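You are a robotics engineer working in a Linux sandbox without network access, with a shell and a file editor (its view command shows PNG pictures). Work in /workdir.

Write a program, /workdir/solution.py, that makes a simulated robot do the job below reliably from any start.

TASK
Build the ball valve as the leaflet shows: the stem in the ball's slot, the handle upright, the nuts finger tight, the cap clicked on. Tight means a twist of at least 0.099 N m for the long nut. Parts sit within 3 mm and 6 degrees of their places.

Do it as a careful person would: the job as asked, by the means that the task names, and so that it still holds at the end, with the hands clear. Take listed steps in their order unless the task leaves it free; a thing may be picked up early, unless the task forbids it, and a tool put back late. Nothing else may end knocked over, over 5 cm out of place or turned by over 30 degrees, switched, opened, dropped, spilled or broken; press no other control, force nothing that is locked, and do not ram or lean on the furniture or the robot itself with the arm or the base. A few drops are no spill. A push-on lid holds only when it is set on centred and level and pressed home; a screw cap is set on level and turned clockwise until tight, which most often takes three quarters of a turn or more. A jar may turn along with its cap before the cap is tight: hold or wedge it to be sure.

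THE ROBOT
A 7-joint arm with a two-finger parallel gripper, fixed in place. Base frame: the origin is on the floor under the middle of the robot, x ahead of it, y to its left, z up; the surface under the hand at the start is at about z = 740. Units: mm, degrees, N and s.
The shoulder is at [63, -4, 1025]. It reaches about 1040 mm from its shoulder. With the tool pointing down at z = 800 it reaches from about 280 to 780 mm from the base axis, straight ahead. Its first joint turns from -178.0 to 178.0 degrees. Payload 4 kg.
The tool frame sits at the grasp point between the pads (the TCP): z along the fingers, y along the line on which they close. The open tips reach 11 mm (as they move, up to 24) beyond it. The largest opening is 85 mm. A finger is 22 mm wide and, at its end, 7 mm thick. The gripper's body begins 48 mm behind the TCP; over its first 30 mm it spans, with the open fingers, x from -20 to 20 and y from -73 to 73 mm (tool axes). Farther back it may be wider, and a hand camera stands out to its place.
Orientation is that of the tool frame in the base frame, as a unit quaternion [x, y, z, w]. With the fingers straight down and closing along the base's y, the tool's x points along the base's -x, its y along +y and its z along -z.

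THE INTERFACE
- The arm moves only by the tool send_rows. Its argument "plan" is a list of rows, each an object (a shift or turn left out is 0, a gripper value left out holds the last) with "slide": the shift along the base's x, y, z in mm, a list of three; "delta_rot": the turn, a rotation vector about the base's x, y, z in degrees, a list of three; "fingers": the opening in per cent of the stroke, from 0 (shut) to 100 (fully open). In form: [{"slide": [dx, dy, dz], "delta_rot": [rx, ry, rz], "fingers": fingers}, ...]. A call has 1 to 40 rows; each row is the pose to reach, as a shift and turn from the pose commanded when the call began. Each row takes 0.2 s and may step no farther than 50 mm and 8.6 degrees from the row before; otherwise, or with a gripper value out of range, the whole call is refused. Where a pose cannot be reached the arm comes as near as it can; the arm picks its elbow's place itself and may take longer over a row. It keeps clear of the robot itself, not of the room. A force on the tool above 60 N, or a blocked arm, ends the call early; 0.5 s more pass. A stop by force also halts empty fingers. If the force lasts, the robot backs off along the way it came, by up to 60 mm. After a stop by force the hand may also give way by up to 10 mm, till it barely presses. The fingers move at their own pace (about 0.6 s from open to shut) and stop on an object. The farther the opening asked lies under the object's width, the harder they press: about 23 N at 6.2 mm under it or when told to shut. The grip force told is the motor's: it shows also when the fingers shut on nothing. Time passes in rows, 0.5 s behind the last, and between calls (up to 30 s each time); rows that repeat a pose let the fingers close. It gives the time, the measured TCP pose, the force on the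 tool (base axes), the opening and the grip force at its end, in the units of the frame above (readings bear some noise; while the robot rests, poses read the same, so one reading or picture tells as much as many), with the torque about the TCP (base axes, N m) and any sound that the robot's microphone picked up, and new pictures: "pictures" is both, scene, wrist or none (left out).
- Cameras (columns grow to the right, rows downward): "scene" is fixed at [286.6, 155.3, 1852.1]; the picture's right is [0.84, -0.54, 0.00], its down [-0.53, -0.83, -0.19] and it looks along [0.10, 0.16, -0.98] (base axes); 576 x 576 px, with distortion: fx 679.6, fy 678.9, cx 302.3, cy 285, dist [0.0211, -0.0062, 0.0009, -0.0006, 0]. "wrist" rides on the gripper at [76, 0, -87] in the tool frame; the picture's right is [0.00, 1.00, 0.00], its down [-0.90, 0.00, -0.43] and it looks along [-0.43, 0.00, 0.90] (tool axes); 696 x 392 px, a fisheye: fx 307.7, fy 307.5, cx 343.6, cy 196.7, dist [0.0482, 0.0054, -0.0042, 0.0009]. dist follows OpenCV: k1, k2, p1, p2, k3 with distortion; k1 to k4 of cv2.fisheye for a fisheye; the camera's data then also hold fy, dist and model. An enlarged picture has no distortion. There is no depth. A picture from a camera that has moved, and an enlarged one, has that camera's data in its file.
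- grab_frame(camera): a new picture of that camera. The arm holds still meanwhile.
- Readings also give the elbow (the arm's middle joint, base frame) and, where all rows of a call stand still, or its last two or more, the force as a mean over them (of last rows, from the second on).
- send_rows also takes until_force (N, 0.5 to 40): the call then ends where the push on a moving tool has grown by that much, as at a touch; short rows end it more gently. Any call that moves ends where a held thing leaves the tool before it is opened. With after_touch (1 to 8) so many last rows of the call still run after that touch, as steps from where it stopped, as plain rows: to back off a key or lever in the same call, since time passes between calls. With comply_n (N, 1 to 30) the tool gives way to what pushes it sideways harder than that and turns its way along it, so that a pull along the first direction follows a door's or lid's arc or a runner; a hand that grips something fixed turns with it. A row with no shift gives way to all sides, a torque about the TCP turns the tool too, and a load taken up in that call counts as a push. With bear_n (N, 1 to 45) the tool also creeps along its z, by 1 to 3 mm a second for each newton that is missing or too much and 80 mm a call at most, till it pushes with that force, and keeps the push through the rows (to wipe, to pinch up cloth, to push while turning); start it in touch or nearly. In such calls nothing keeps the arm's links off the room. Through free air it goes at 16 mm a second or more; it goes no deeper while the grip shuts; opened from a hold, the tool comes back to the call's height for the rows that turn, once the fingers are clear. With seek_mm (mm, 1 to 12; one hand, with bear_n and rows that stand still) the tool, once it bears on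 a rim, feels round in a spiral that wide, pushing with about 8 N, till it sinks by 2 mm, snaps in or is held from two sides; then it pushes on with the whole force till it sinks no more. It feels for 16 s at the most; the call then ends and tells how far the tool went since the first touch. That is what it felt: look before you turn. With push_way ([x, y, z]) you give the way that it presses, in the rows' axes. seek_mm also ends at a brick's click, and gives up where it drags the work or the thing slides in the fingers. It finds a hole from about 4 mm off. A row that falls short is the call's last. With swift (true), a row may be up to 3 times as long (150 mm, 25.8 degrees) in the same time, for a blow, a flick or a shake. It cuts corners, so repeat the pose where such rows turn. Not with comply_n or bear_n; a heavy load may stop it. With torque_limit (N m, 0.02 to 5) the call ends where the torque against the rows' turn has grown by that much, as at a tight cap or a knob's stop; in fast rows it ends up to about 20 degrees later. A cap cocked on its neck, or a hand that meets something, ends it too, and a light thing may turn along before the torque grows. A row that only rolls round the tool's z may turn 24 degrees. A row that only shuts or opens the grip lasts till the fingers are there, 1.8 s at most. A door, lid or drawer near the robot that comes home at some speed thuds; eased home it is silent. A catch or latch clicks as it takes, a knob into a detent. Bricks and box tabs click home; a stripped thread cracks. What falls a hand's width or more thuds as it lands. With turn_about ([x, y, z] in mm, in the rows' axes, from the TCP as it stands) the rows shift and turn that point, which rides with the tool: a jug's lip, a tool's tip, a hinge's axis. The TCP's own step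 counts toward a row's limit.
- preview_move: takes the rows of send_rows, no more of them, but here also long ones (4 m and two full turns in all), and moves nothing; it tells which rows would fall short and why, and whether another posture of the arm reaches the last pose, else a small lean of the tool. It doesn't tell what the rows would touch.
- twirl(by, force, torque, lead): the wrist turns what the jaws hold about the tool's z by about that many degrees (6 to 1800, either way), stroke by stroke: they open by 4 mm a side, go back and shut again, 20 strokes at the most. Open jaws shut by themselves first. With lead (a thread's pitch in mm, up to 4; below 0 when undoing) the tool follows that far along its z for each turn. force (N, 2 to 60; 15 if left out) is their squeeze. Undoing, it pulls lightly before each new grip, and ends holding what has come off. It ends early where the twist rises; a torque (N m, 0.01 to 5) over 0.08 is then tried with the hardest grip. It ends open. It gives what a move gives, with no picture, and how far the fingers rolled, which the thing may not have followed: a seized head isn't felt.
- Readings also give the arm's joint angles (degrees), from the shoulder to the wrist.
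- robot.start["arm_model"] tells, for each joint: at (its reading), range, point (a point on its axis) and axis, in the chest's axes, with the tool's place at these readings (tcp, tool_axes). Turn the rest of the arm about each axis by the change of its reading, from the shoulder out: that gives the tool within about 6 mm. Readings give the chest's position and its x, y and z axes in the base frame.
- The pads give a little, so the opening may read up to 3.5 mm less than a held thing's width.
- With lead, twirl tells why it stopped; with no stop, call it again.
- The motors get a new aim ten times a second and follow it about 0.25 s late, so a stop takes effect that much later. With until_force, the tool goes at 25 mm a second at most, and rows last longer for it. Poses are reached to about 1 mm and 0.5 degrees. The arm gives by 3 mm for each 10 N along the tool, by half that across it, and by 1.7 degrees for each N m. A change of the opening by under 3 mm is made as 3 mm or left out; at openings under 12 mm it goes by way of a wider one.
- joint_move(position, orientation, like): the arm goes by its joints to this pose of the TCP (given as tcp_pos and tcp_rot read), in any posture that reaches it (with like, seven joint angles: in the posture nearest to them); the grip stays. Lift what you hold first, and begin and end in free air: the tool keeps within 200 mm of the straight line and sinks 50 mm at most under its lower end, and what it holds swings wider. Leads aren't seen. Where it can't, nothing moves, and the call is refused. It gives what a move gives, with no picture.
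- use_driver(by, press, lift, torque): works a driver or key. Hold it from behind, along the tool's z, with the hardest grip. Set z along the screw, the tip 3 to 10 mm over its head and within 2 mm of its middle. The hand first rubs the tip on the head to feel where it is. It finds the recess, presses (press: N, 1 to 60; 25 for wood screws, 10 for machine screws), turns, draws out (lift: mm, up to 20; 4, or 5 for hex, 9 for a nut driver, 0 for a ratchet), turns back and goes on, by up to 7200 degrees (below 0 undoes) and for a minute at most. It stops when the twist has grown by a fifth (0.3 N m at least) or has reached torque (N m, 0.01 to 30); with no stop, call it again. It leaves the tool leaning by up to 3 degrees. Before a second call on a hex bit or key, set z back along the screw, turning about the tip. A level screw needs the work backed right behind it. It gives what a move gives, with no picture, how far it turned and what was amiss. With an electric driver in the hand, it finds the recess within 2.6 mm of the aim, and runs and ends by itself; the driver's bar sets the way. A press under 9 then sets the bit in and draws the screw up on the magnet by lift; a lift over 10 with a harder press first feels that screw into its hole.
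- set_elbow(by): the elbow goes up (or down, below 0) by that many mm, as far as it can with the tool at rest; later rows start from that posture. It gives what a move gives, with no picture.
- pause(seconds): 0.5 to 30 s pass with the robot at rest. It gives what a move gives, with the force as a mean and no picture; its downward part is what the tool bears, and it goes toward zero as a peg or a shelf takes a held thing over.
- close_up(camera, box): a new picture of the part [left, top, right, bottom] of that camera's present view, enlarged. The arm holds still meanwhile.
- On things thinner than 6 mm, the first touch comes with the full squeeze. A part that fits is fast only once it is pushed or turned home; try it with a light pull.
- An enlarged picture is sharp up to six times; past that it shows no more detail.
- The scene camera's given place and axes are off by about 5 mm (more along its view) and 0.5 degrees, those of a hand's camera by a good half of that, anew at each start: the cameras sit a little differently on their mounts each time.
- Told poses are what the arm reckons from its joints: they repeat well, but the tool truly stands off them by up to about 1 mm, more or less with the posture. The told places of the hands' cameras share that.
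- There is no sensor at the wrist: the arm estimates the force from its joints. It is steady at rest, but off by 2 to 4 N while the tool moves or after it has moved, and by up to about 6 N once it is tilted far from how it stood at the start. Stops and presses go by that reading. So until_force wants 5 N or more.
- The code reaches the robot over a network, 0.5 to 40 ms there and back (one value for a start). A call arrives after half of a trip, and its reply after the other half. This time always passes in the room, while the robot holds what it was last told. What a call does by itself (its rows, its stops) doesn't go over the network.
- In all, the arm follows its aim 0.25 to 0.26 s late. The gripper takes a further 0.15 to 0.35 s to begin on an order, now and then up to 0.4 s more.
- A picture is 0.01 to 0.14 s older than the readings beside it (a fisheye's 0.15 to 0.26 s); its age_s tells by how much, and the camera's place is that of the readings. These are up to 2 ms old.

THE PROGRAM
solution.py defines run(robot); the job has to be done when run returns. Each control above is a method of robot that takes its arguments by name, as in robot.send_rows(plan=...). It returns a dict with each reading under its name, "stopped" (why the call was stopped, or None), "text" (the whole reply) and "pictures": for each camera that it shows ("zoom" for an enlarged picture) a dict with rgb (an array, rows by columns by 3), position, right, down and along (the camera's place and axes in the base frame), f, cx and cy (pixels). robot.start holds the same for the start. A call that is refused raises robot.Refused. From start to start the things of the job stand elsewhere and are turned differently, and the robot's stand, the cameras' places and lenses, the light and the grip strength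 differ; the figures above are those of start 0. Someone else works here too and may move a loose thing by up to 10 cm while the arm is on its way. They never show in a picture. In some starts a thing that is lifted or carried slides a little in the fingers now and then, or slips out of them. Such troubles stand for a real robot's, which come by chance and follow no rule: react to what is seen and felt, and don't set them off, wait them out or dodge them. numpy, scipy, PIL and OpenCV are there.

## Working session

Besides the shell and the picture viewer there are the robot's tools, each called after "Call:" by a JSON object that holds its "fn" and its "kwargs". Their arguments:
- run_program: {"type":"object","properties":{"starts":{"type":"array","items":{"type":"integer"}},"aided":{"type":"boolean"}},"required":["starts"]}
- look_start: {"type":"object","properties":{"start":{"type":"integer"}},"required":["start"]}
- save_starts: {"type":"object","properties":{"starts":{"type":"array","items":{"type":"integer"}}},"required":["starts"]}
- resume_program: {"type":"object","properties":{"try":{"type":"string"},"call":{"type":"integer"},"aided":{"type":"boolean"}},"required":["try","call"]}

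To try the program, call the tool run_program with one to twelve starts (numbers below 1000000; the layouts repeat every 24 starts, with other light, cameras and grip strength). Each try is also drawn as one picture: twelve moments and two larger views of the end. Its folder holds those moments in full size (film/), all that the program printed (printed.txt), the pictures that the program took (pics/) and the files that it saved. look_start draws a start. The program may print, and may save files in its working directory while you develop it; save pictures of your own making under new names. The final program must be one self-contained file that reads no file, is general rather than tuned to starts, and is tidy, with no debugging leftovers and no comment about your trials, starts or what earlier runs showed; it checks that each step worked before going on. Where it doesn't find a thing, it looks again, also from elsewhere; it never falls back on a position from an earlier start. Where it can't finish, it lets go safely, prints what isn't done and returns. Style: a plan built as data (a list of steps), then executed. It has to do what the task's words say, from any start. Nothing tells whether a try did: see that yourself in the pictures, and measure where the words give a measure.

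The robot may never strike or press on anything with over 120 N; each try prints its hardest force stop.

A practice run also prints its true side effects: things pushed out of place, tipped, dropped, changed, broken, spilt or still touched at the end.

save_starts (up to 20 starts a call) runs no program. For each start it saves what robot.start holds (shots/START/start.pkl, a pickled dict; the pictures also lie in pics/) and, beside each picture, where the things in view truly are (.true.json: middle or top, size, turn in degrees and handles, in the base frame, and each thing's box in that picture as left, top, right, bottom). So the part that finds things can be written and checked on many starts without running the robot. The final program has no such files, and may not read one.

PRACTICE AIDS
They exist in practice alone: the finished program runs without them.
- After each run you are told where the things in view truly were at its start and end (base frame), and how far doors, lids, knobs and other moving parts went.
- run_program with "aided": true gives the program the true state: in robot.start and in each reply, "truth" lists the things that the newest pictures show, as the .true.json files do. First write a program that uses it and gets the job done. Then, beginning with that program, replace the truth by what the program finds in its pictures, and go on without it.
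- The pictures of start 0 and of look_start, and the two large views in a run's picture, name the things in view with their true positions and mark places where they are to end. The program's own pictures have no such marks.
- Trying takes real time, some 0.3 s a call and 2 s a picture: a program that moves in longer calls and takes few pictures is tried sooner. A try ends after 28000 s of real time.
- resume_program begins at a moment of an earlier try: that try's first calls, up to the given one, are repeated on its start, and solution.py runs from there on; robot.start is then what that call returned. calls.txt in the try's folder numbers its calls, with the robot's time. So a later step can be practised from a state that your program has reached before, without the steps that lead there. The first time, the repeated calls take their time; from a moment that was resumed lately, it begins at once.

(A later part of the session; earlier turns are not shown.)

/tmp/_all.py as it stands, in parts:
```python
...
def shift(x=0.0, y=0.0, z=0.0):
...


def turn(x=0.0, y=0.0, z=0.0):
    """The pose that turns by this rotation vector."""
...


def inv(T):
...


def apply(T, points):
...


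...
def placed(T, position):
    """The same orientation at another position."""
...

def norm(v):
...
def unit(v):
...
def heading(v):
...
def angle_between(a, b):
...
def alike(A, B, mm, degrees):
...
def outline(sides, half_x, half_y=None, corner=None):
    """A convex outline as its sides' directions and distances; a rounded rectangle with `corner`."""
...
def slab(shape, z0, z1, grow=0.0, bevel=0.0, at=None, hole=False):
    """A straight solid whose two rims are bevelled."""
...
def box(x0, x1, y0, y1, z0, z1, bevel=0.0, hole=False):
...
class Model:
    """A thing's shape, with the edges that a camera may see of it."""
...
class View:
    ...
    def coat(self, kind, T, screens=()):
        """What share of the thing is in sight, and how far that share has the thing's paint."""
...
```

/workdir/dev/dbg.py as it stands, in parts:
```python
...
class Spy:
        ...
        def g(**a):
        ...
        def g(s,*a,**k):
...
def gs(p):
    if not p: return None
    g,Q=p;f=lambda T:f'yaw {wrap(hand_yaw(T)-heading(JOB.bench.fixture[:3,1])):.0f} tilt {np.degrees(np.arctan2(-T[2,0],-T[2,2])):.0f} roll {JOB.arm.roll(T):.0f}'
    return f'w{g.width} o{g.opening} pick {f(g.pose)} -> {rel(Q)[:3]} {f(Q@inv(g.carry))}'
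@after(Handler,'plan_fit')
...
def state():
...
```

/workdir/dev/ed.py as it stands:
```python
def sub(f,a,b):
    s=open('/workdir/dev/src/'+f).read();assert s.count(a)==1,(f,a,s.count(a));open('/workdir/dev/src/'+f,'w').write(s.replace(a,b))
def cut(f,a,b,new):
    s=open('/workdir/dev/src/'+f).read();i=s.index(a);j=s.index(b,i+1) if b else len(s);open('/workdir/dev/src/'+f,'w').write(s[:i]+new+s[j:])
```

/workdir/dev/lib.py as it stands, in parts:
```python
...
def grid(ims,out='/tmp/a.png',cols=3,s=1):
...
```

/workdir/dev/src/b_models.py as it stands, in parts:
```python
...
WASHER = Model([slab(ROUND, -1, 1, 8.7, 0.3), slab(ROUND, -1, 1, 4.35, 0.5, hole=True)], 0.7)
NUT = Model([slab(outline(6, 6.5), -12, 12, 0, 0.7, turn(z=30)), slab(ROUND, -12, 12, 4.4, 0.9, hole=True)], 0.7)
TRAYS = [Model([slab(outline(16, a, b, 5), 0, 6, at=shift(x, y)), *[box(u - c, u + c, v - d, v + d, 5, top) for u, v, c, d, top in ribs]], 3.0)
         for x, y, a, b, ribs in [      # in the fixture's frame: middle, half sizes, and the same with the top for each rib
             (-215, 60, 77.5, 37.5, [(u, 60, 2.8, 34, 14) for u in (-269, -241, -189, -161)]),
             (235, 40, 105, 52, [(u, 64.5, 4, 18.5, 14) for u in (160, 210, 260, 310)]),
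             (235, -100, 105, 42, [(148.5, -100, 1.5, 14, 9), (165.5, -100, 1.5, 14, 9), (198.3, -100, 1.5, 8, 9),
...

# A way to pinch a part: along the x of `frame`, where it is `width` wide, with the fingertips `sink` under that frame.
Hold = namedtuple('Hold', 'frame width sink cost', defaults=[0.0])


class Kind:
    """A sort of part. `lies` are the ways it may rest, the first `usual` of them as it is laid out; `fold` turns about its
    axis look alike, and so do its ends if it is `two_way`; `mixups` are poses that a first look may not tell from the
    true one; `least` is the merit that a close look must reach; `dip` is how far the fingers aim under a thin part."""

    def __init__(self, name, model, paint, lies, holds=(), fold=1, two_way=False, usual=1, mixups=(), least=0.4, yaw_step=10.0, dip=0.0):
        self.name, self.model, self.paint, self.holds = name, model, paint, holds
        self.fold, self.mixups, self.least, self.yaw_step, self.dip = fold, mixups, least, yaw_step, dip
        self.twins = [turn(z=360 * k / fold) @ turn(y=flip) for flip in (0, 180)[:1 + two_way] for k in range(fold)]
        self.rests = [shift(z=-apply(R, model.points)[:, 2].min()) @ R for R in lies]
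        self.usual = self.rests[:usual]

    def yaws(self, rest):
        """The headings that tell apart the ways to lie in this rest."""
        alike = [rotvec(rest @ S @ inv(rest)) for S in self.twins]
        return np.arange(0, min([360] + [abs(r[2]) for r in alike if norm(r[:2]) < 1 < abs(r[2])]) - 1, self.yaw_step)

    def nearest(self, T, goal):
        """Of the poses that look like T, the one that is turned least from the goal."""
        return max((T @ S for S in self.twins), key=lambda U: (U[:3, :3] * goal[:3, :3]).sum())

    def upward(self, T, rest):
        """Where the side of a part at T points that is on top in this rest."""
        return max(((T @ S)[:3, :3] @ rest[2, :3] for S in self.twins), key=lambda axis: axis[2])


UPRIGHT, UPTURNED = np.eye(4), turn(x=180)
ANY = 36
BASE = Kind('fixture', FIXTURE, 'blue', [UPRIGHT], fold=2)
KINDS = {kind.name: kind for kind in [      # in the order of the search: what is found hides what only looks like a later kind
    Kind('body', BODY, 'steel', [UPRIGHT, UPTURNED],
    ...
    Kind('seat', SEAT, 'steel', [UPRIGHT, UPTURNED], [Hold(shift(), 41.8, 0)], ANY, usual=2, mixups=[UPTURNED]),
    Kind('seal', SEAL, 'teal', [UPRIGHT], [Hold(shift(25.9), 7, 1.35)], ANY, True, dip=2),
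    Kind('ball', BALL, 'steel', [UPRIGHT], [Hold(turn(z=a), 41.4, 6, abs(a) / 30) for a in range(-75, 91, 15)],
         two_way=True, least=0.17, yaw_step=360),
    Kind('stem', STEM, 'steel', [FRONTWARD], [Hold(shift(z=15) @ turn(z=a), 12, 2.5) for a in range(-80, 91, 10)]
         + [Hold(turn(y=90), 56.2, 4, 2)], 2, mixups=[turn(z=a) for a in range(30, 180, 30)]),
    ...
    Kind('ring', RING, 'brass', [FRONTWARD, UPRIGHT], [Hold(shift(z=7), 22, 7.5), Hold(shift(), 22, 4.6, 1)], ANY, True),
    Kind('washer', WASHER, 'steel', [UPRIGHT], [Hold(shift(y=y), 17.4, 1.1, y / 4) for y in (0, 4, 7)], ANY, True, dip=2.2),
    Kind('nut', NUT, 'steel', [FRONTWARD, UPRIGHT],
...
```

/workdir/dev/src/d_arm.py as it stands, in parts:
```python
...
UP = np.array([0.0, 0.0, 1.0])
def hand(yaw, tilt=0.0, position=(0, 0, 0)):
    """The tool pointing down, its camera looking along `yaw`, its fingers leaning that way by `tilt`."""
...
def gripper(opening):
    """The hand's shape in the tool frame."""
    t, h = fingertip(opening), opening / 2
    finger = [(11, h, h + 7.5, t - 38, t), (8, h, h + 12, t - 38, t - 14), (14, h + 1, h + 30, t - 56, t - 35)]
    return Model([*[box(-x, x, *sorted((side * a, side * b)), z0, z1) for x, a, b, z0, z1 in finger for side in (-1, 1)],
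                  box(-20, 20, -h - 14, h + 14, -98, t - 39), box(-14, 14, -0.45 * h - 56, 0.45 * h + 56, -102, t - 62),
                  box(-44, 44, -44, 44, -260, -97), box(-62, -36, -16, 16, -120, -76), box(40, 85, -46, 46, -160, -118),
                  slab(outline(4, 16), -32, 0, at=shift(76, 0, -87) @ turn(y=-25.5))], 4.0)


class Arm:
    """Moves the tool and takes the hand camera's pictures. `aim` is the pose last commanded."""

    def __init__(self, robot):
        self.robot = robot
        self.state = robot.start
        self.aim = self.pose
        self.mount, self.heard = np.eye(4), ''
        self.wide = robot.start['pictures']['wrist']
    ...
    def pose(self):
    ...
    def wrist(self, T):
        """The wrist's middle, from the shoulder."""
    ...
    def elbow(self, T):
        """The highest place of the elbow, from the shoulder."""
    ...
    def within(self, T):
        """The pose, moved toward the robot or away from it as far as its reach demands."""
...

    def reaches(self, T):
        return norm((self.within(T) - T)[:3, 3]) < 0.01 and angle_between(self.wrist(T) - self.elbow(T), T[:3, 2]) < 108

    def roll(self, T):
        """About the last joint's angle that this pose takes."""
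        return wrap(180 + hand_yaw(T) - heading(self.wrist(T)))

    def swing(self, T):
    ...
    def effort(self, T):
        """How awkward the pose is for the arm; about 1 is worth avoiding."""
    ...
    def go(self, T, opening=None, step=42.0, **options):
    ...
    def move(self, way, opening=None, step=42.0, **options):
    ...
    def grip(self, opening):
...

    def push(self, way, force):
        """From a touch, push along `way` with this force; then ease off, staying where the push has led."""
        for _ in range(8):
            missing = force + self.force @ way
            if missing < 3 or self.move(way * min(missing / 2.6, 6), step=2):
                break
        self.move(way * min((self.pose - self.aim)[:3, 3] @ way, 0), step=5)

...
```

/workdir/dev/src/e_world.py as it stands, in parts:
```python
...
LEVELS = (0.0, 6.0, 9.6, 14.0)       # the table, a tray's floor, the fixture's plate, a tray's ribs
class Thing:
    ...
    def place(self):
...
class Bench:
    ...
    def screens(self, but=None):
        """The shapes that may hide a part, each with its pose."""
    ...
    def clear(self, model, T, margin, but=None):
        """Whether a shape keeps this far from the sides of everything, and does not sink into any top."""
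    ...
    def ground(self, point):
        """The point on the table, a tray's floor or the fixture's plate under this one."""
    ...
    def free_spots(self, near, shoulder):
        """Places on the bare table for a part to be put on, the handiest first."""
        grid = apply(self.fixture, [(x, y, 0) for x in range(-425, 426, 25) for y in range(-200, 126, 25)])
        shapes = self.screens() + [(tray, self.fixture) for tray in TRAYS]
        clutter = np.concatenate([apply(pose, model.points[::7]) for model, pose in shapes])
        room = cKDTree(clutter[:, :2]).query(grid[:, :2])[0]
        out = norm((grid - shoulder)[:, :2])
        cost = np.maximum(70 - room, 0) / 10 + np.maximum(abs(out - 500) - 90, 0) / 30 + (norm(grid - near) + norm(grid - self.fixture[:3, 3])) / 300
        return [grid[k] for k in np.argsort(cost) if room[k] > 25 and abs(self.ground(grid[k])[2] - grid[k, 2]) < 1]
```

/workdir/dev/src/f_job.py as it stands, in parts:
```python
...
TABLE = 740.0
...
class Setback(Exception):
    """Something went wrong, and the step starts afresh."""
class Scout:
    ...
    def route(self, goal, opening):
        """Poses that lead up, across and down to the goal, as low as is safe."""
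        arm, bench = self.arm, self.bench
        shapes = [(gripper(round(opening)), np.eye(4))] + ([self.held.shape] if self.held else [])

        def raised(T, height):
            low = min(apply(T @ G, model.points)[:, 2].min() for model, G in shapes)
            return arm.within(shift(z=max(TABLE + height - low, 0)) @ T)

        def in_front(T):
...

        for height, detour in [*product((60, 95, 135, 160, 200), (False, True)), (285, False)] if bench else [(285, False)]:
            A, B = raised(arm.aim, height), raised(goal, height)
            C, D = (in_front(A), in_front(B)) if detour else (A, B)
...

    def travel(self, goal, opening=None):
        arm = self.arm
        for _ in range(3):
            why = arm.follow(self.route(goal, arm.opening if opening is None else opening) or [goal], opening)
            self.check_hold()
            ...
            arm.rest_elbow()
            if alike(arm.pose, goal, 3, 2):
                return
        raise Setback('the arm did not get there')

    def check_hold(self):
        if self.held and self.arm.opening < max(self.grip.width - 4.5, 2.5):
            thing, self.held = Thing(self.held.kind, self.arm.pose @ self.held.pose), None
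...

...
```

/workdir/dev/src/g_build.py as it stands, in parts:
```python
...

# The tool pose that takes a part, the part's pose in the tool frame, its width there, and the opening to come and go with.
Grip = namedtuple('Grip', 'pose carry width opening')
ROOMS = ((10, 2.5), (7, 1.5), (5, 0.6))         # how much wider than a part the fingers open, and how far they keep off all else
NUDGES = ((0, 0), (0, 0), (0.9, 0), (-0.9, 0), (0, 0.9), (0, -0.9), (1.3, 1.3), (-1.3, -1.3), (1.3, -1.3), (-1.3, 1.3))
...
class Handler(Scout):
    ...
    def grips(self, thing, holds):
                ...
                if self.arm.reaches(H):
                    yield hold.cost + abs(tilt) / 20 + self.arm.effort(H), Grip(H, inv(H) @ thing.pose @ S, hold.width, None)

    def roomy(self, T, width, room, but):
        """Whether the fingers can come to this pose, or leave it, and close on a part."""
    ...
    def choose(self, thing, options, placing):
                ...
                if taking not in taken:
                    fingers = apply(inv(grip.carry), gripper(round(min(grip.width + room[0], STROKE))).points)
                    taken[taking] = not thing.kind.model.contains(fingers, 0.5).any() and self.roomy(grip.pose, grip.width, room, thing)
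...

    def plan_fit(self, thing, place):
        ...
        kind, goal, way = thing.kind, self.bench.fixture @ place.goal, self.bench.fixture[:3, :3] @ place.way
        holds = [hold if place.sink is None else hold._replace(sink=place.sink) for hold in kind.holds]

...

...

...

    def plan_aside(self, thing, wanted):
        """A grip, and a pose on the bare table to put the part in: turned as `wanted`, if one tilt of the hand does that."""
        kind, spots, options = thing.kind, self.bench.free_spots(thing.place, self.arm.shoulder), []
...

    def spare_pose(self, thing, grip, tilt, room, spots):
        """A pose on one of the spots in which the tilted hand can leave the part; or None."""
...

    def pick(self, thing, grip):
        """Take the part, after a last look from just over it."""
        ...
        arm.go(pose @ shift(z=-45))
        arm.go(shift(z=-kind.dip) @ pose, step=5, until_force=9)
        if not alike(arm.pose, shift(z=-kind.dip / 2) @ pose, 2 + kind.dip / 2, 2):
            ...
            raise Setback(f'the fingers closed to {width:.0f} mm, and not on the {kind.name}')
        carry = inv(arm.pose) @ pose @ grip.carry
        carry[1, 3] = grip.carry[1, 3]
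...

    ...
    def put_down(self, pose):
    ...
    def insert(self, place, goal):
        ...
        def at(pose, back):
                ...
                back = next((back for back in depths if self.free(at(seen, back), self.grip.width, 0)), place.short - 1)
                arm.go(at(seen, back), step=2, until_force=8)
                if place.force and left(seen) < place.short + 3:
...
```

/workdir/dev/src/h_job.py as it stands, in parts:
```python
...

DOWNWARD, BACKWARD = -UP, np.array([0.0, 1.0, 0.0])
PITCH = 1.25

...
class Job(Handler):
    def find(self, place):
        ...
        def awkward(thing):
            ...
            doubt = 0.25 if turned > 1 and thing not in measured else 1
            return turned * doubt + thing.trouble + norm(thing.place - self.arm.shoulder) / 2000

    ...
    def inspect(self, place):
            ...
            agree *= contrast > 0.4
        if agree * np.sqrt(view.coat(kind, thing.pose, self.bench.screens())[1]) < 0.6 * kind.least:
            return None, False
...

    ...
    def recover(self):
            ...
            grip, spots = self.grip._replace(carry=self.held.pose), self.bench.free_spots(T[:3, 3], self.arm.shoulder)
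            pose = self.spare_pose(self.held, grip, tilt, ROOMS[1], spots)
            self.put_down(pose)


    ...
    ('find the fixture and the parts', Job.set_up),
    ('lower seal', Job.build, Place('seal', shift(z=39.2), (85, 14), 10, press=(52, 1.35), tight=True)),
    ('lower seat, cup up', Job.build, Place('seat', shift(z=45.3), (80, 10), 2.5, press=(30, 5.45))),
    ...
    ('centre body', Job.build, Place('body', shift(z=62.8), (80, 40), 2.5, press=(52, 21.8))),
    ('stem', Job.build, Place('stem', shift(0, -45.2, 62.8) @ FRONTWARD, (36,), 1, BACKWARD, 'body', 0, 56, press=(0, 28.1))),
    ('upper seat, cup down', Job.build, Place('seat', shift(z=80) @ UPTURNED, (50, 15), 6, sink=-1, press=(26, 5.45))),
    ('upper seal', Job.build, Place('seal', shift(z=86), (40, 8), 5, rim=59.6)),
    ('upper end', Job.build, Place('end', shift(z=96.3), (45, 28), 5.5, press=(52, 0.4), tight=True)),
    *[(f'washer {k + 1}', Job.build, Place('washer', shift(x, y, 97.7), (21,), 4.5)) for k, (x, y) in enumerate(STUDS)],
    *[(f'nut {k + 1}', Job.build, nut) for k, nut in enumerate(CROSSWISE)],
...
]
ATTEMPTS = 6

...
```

View /tmp/a.png

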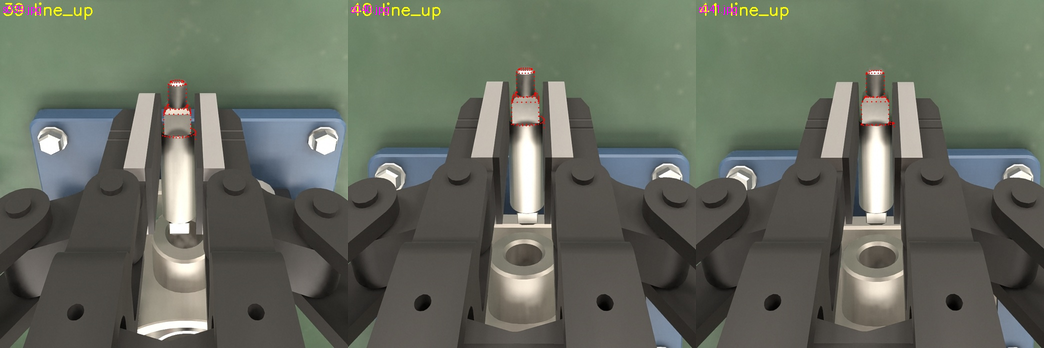

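```bash
cd /workdir/dev && python3 - <<'E'
from ed import *
# --- holds
cut('b_models.py','# A way to pinch a part','class Kind:','''# A way to pinch a part: along the x of `frame`, where it is `width` wide, with the fingertips `sink` under that frame.
# The fingers aim deeper by `dip`, so that they bear on the ground; a `shaky` hold is only good for a short way.
Hold = namedtuple('Hold', 'frame width sink cost dip shaky', defaults=[0.0, 0.7, False])


''')
sub('b_models.py','; `dip` is how far the fingers aim under a thin part."""','; a `thin` part jumps out of a hard grip."""')
sub('b_models.py','yaw_step=10.0, dip=0.0):','yaw_step=10.0, thin=False):')
sub('b_models.py','self.yaw_step, self.dip = fold, mixups, least, yaw_step, dip','self.yaw_step, self.thin = fold, mixups, least, yaw_step, thin')
sub('b_models.py','[Hold(shift(25.9), 7, 1.35)], ANY, True, dip=2),','[Hold(shift(25.9), 7, 3), Hold(shift(25.9), 7, 1.35, 2, 3)], ANY, True, thin=True),')
sub('b_models.py','''[Hold(shift(y=y), 17.4, 1.1, y / 4) for y in (0, 4, 7)], ANY, True, dip=2.2),''','''
         [Hold(shift(y=y), 17.4, sink, y / 4 + 3 - sink / 2) for y in (0, 4) for sink in (5, 3.5)]
         + [Hold(shift(y=y), 17.4, 1.1, y / 4, 5, True) for y in (0, 4, 7)], ANY, True, thin=True),''')
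sub('b_models.py',"[UPRIGHT], \n","[UPRIGHT],\n")
sub('b_models.py','turn(z=a), 12, 2.5) for','turn(z=a), 12, 2.5, 0, 2) for')
# --- hand model, reach
cut('d_arm.py','    finger = [(11','class Arm:','''    finger = [(11, h, h + 7.5, t - 38, t), (8, h, h + 12, t - 38, t - 14), (14, h + 1, h + 30, t - 56, t - 35),
              (20, min(h + 1, 9), h + 14, -50, t - 39)]
    return Model([*[box(-x, x, *sorted((side * a, side * b)), z0, z1) for x, a, b, z0, z1 in finger for side in (-1, 1)],
                  box(-20, 20, -h - 14, h + 14, -98, -48), box(-14, 14, -0.45 * h - 56, 0.45 * h + 56, -102, -48),
                  box(-44, 44, -44, 44, -260, -97), box(-62, -36, -16, 16, -120, -76), box(40, 85, -46, 46, -160, -118),
                  slab(outline(4, 16), -32, 0, at=shift(76, 0, -87) @ turn(y=-25.5))], 4.0)


''')
cut('d_arm.py','    def reaches(self','    def roll(','''    def reaches(self, T):
        """Whether the arm gets there with its wrist bent the usual way."""
        forearm, axis = unit(self.wrist(T) - self.elbow(T)), T[:3, 2]
        bend = np.cross(forearm, axis) @ unit(np.cross(UP, self.wrist(T)))
        return norm((self.within(T) - T)[:3, 3]) < 0.01 and angle_between(forearm, axis) < 108 and bend > 0.3

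''')
sub('d_arm.py','''    def push(self''','''    def pinch(self, width, thin):
        """Close on a part: first just up to it, so that the fingers do not strike it."""
        self.grip(width - 0.4)
        self.grip(width - 3.7 if thin else 0)

    def holds(self, width):
        return abs(self.opening - width + 0.5) < 3.5 and self.state['grip_force'] > 6

    def unwind(self):
        """Rise, and go by the joints to the arm's plain posture."""
        self.go(self.within(placed(self.pose, np.r_[self.pose[:2, 3], self.shoulder[2] + 60])))
        bearing = heading(self.pose[:3, 3] - self.shoulder)
        T = hand(bearing + 180, 0, self.shoulder + apply(turn(z=bearing), [420, 0, 80]))
        self.state = self.robot.joint_move(position=T[:3, 3].tolist(), orientation=Rotation.from_matrix(T[:3, :3]).as_quat().tolist(),
                                           like=[float(bearing), 20, 0, 75, 0, 85, 0])
        self.aim = self.pose

    def push(self''')
sub('f_job.py','''            if alike(arm.pose, goal, 3, 2):
                return
''','''            if alike(arm.pose, goal, 3, 2) and arm.state['joint angles'][5] > 0:
                return
            if attempt:
                arm.unwind()
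''')
sub('f_job.py','''        for _ in range(3):
            why = arm.follow''','''        for attempt in range(3):
            why = arm.follow''')
sub('f_job.py','''if self.held and self.arm.opening < max(self.grip.width - 4.5, 2.5):''','''if self.held and not self.arm.holds(self.grip.hold.width):''')
sub('f_job.py','''        for height, detour in [*product((60, 95, 135, 160, 200), (False, True)), (285, False)] if bench else [(285, False)]:''',
'''        heights = (28, 60, 95, 135, 160, 200)[int(norm((goal - arm.aim)[:2, 3]) > 120):]
        for height, detour in [*product(heights, (False, True)), (285, False)] if bench else [(285, False)]:''')
# --- grips
s=open('src/g_build.py').read()
s=s.replace("the part's pose in the tool frame, its width there, and","the part's pose in the tool frame, the hold, and").replace("'pose carry width opening'","'pose carry hold opening'").replace("grip.width","grip.hold.width").replace("@ S, hold.width, None)","@ S, hold, None)")
open('src/g_build.py','w').write(s)
sub('g_build.py',"yield hold.cost + abs(tilt) / 20 +","yield hold.cost + abs(tilt) / (2 if hold.shaky else 20) +")
sub('g_build.py',"sink=place.sink) for hold in kind.holds]","sink=place.sink) for hold in kind.holds if not hold.shaky]")
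cut('g_build.py','''        """A grip, and a pose on the bare table''','        tops = ','''        """A grip, and a pose to put the part down in: turned as `wanted`, if one tilt of the hand does that.
        A washer goes on a rib, where the fingers can reach under it."""
        kind, options = thing.kind, []
        spots = self.bench.perches(thing) if kind.model is WASHER else self.bench.free_spots(thing.place, self.arm.shoulder)
''')
cut('g_build.py','    def spare_pose','    def pick(','''    def spare_pose(self, thing, grip, tilt, room, spots, fall=0.0):
        """A pose `fall` mm over one of the spots in which the tilted hand can leave the part; or None."""
        model = thing.kind.model
        for spot in spots:
            poses = [hand(yaw, tilt) @ grip.carry for yaw in range(0, 360, 30)]
            poses = [placed(Q, spot - UP * (apply(Q, model.points)[:, 2].min() - Q[2, 3] - fall)) for Q in poses]
            for Q in sorted(poses, key=lambda Q: self.arm.effort(Q @ inv(grip.carry)))[:5]:
                if self.roomy(Q @ inv(grip.carry), grip.hold.width, room, thing) and self.bench.clear(model, Q, 5, thing):
                    return Q
        return None

''')
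cut('g_build.py','        arm.go(shift(z=-kind.dip)','        carry = inv','''        arm.go(shift(z=2) @ pose, step=5, until_force=9)
        if not alike(arm.pose, shift(z=2) @ pose, 2, 2):
            arm.go(pose @ shift(z=-45))
            raise Setback(f'the fingers met something beside the {kind.name}')
        arm.go(shift(z=-grip.hold.dip) @ pose, grip.hold.width + 5, step=3)
        arm.pinch(grip.hold.width, kind.thin)
        if not arm.holds(grip.hold.width):
            arm.move(UP * grip.hold.dip, max(grip.opening, arm.opening + 5))
            arm.go(pose @ shift(z=-45))
            raise Setback(f'the fingers did not close on the {kind.name}')
''')
sub('e_world.py','''        return [grid[k] for k in np.argsort(cost) if room[k] > 25 and abs(self.ground(grid[k])[2] - grid[k, 2]) < 1]
''','''        return [grid[k] for k in np.argsort(cost) if room[k] > 25 and abs(self.ground(grid[k])[2] - grid[k, 2]) < 1][:24:4]

    def perches(self, washer):
        """Places on the ribs of the washers' tray, the handiest first."""
        def cost(spot):
            room = min([norm(spot - thing.place) for thing in self.loose if thing is not washer] + [45])
            return norm(spot - washer.place) - 12 * room

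        return sorted(apply(self.fixture, [(x, y, LEVELS[-1]) for x in WASHER_RIBS for y in (55, 65, 75)]), key=cost)
''')
sub('b_models.py',"for u in (160, 210, 260, 310)]","for u in WASHER_RIBS]")
sub('b_models.py',"TRAYS = [","WASHER_RIBS = (160, 210, 260, 310)\nTRAYS = [")
sub('g_build.py',"arm.go(at(seen, back), step=2, until_force=8)","arm.go(at(seen, back), step=2, until_force=8 if place.way is DOWNWARD else 13)")
sub('g_build.py',"ROOMS = (","DOWNWARD, BACKWARD = -UP, np.array([0.0, 1.0, 0.0])\nROOMS = (")
sub('h_job.py',"DOWNWARD, BACKWARD = -UP, np.array([0.0, 1.0, 0.0])\n","")
sub('h_job.py',"(36,), 1, BACKWARD, 'body', 0, 56","(36,), 2.2, BACKWARD, 'body', 0.3, 56")
sub('h_job.py',"(21,), 4.5)","(22,), 8)")
sub('h_job.py',"(85, 14), 10,","(85, 14), 10.5,");sub('h_job.py',"(40, 8), 5, rim","(40, 8), 5.5, rim")
sub('h_job.py',"            return turned * doubt + thing.trouble +","            flat = kind.thin and thing.place[2] < TABLE + 10\n            return turned * doubt + flat / 2 + thing.trouble +")
sub('h_job.py',"        if agree * np.sqrt(view.coat(kind, thing.pose, self.bench.screens())[1]) < 0.6 * kind.least:","        paint = 1 if kind.paint == 'steel' else view.coat(kind, thing.pose, self.bench.screens())[1]\n        if agree * np.sqrt(paint) < kind.least:")
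cut('h_job.py','            pose = self.spare_pose(self.held','NUTS = ','''            poses = (self.spare_pose(self.held, grip, tilt, ROOMS[1], spots, fall) for fall in (0, 2, 4, 7, 11, 16, 25))
            self.put_down(next(pose for pose in poses if pose is not None))


''')
sub('h_job.py',"ATTEMPTS = 6","ATTEMPTS = 10")
s=open('dbg.py').read().replace("w{g.width}","w{g.hold.width} s{g.hold.sink}");open('dbg.py','w').write(s)
E
cat lib.py | head -40; cat t16.py | head -40
```

```text
import glob,pickle,os
_src=''.join(open(f).read() for f in sorted(glob.glob('/workdir/dev/src/*.py')))
exec(compile(_src,'/tmp/_all.py','exec'));open('/tmp/_all.py','w').write(_src)
np.set_printoptions(precision=2,suppress=True,linewidth=200)
from PIL import Image
def draw(view,items,screens=(),up=1):
    im=np.clip(view.rgb,0,255).astype(np.uint8).copy()
    if up!=1: im=cv2.resize(im,None,fx=up,fy=up,interpolation=cv2.INTER_CUBIC)
    for m,T in items:
        P,uv,n,w=view.trace(m,T,screens)
        for (u,v),ww in zip((uv+.5)*up-.5,w): cv2.circle(im,(int(u*16),int(v*16)),14,(255,0,0) if ww>.55 else (255,0,255),-1,cv2.LINE_AA,4)
    return im
def grid(ims,out='/tmp/a.png',cols=3,s=1):
    ims=[cv2.resize(i,None,fx=s,fy=s,interpolation=cv2.INTER_AREA) if s!=1 else i for i in ims]
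    h=max(i.shape[0] for i in ims);w=max(i.shape[1] for i in ims);rows=(len(ims)+cols-1)//cols
    m=np.zeros((h*rows,w*cols,3),np.uint8)
    for k,i in enumerate(ims): m[k//cols*h:k//cols*h+i.shape[0],k%cols*w:k%cols*w+i.shape[1]]=i
    Image.fromarray(m).save(out)
def T6(x): return shift(*x[:3])@turn(*x[3:])
def load(n):
    D=pickle.load(open(f'/workdir/dev/data/g{n}.pkl','rb'));U=[]
    for t in D['truth']:
        if not any(u['name']==t['name'] and norm(np.subtract(u['centre'],t['centre']))<4 for u in U): U.append(t)
    D['truth']=U;return D
# offline planner test on the surveyed layouts
from lib import *
import sys,time
from multiprocessing import Pool
sv=pickle.load(open('data/sv.pkl','rb'));cal=pickle.load(open('data/cal.pkl','rb'))
class R: pass
def one(n):
    r=R();r.start=load(n)['start'];j=Job(r);F=cal[n][1];b=j.bench=Bench(F);b.leaflet=sv[n][0];line=f'{n}:'
    for k,T in sv[n][1]:
        kind=KINDS[k];rest=max(kind.rests,key=lambda R:kind.upward(T,R)[2]);ax=kind.upward(T,rest)
        T=placed(turn(*unit(np.cross(ax,UP))*angle_between(ax,UP))@T,b.ground(T[:3,3])+UP*(rest[2,3]+8*(k=='seal' or (k=='washer' and 46<apply(inv(F),T[:3,3])[1]<83 and abs(wrap(apply(inv(F),T[:3,3])[0]-160,50))<4))));b.loose.append(Thing(kind,T))
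    t0=time.time()
    for title,a,*d in PLAN:
        if a is not Job.build: continue
        p=d[0];th=[t for t in b.loose if t.kind.name==p.kind][0];t=time.time()
        if p.kind=='seat': th.pose=placed(p.goal,th.place)
        if p.kind=='ball': th.pose=th.pose@turn(z=37*n)
        line+=' '+p.kind
        for _ in range(3):
            r=j.plan_fit(th,p);tl=lambda T:f'{np.degrees(np.arctan2(-T[2,0],-T[2,2])):.0f}'
            if r: line+=f'({tl(r[0].pose)},{r[0].opening-r[0].width:.0f})';break
            r=j.plan_aside(th,p.goal)
            if not r: line+='!!!';break
            line+=f'[{tl(r[0].pose)}>{tl(r[1]@inv(r[0].carry))},{r[0].opening-r[0].width:.0f}]';th.pose=r[1]
        if time.time()-t>8: line+=f'<{time.time()-t:.0f}s>'
        b.loose.remove(th);b.built.append(Thing(th.kind,F@p.goal))
    print(line.replace('(0,10)','').replace('(-0,10)',''),round(time.time()-t0),flush=True)
if __name__=='__main__': Pool(2).map(one,list(map(int,sys.argv[1:])) or range(24),1)
```

```bash
cd /workdir; ls; wc -l dev/src/*
```

```text
__pycache__
dev
lg.sh
m.sh
mont.py
pics
runs
shots
solution.py
start0
  203 dev/src/a_geom.py
  114 dev/src/b_models.py
  278 dev/src/c_view.py
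  202 dev/src/d_arm.py
  111 dev/src/e_world.py
  180 dev/src/f_job.py
  188 dev/src/g_build.py
  198 dev/src/h_job.py
 1474 total
```

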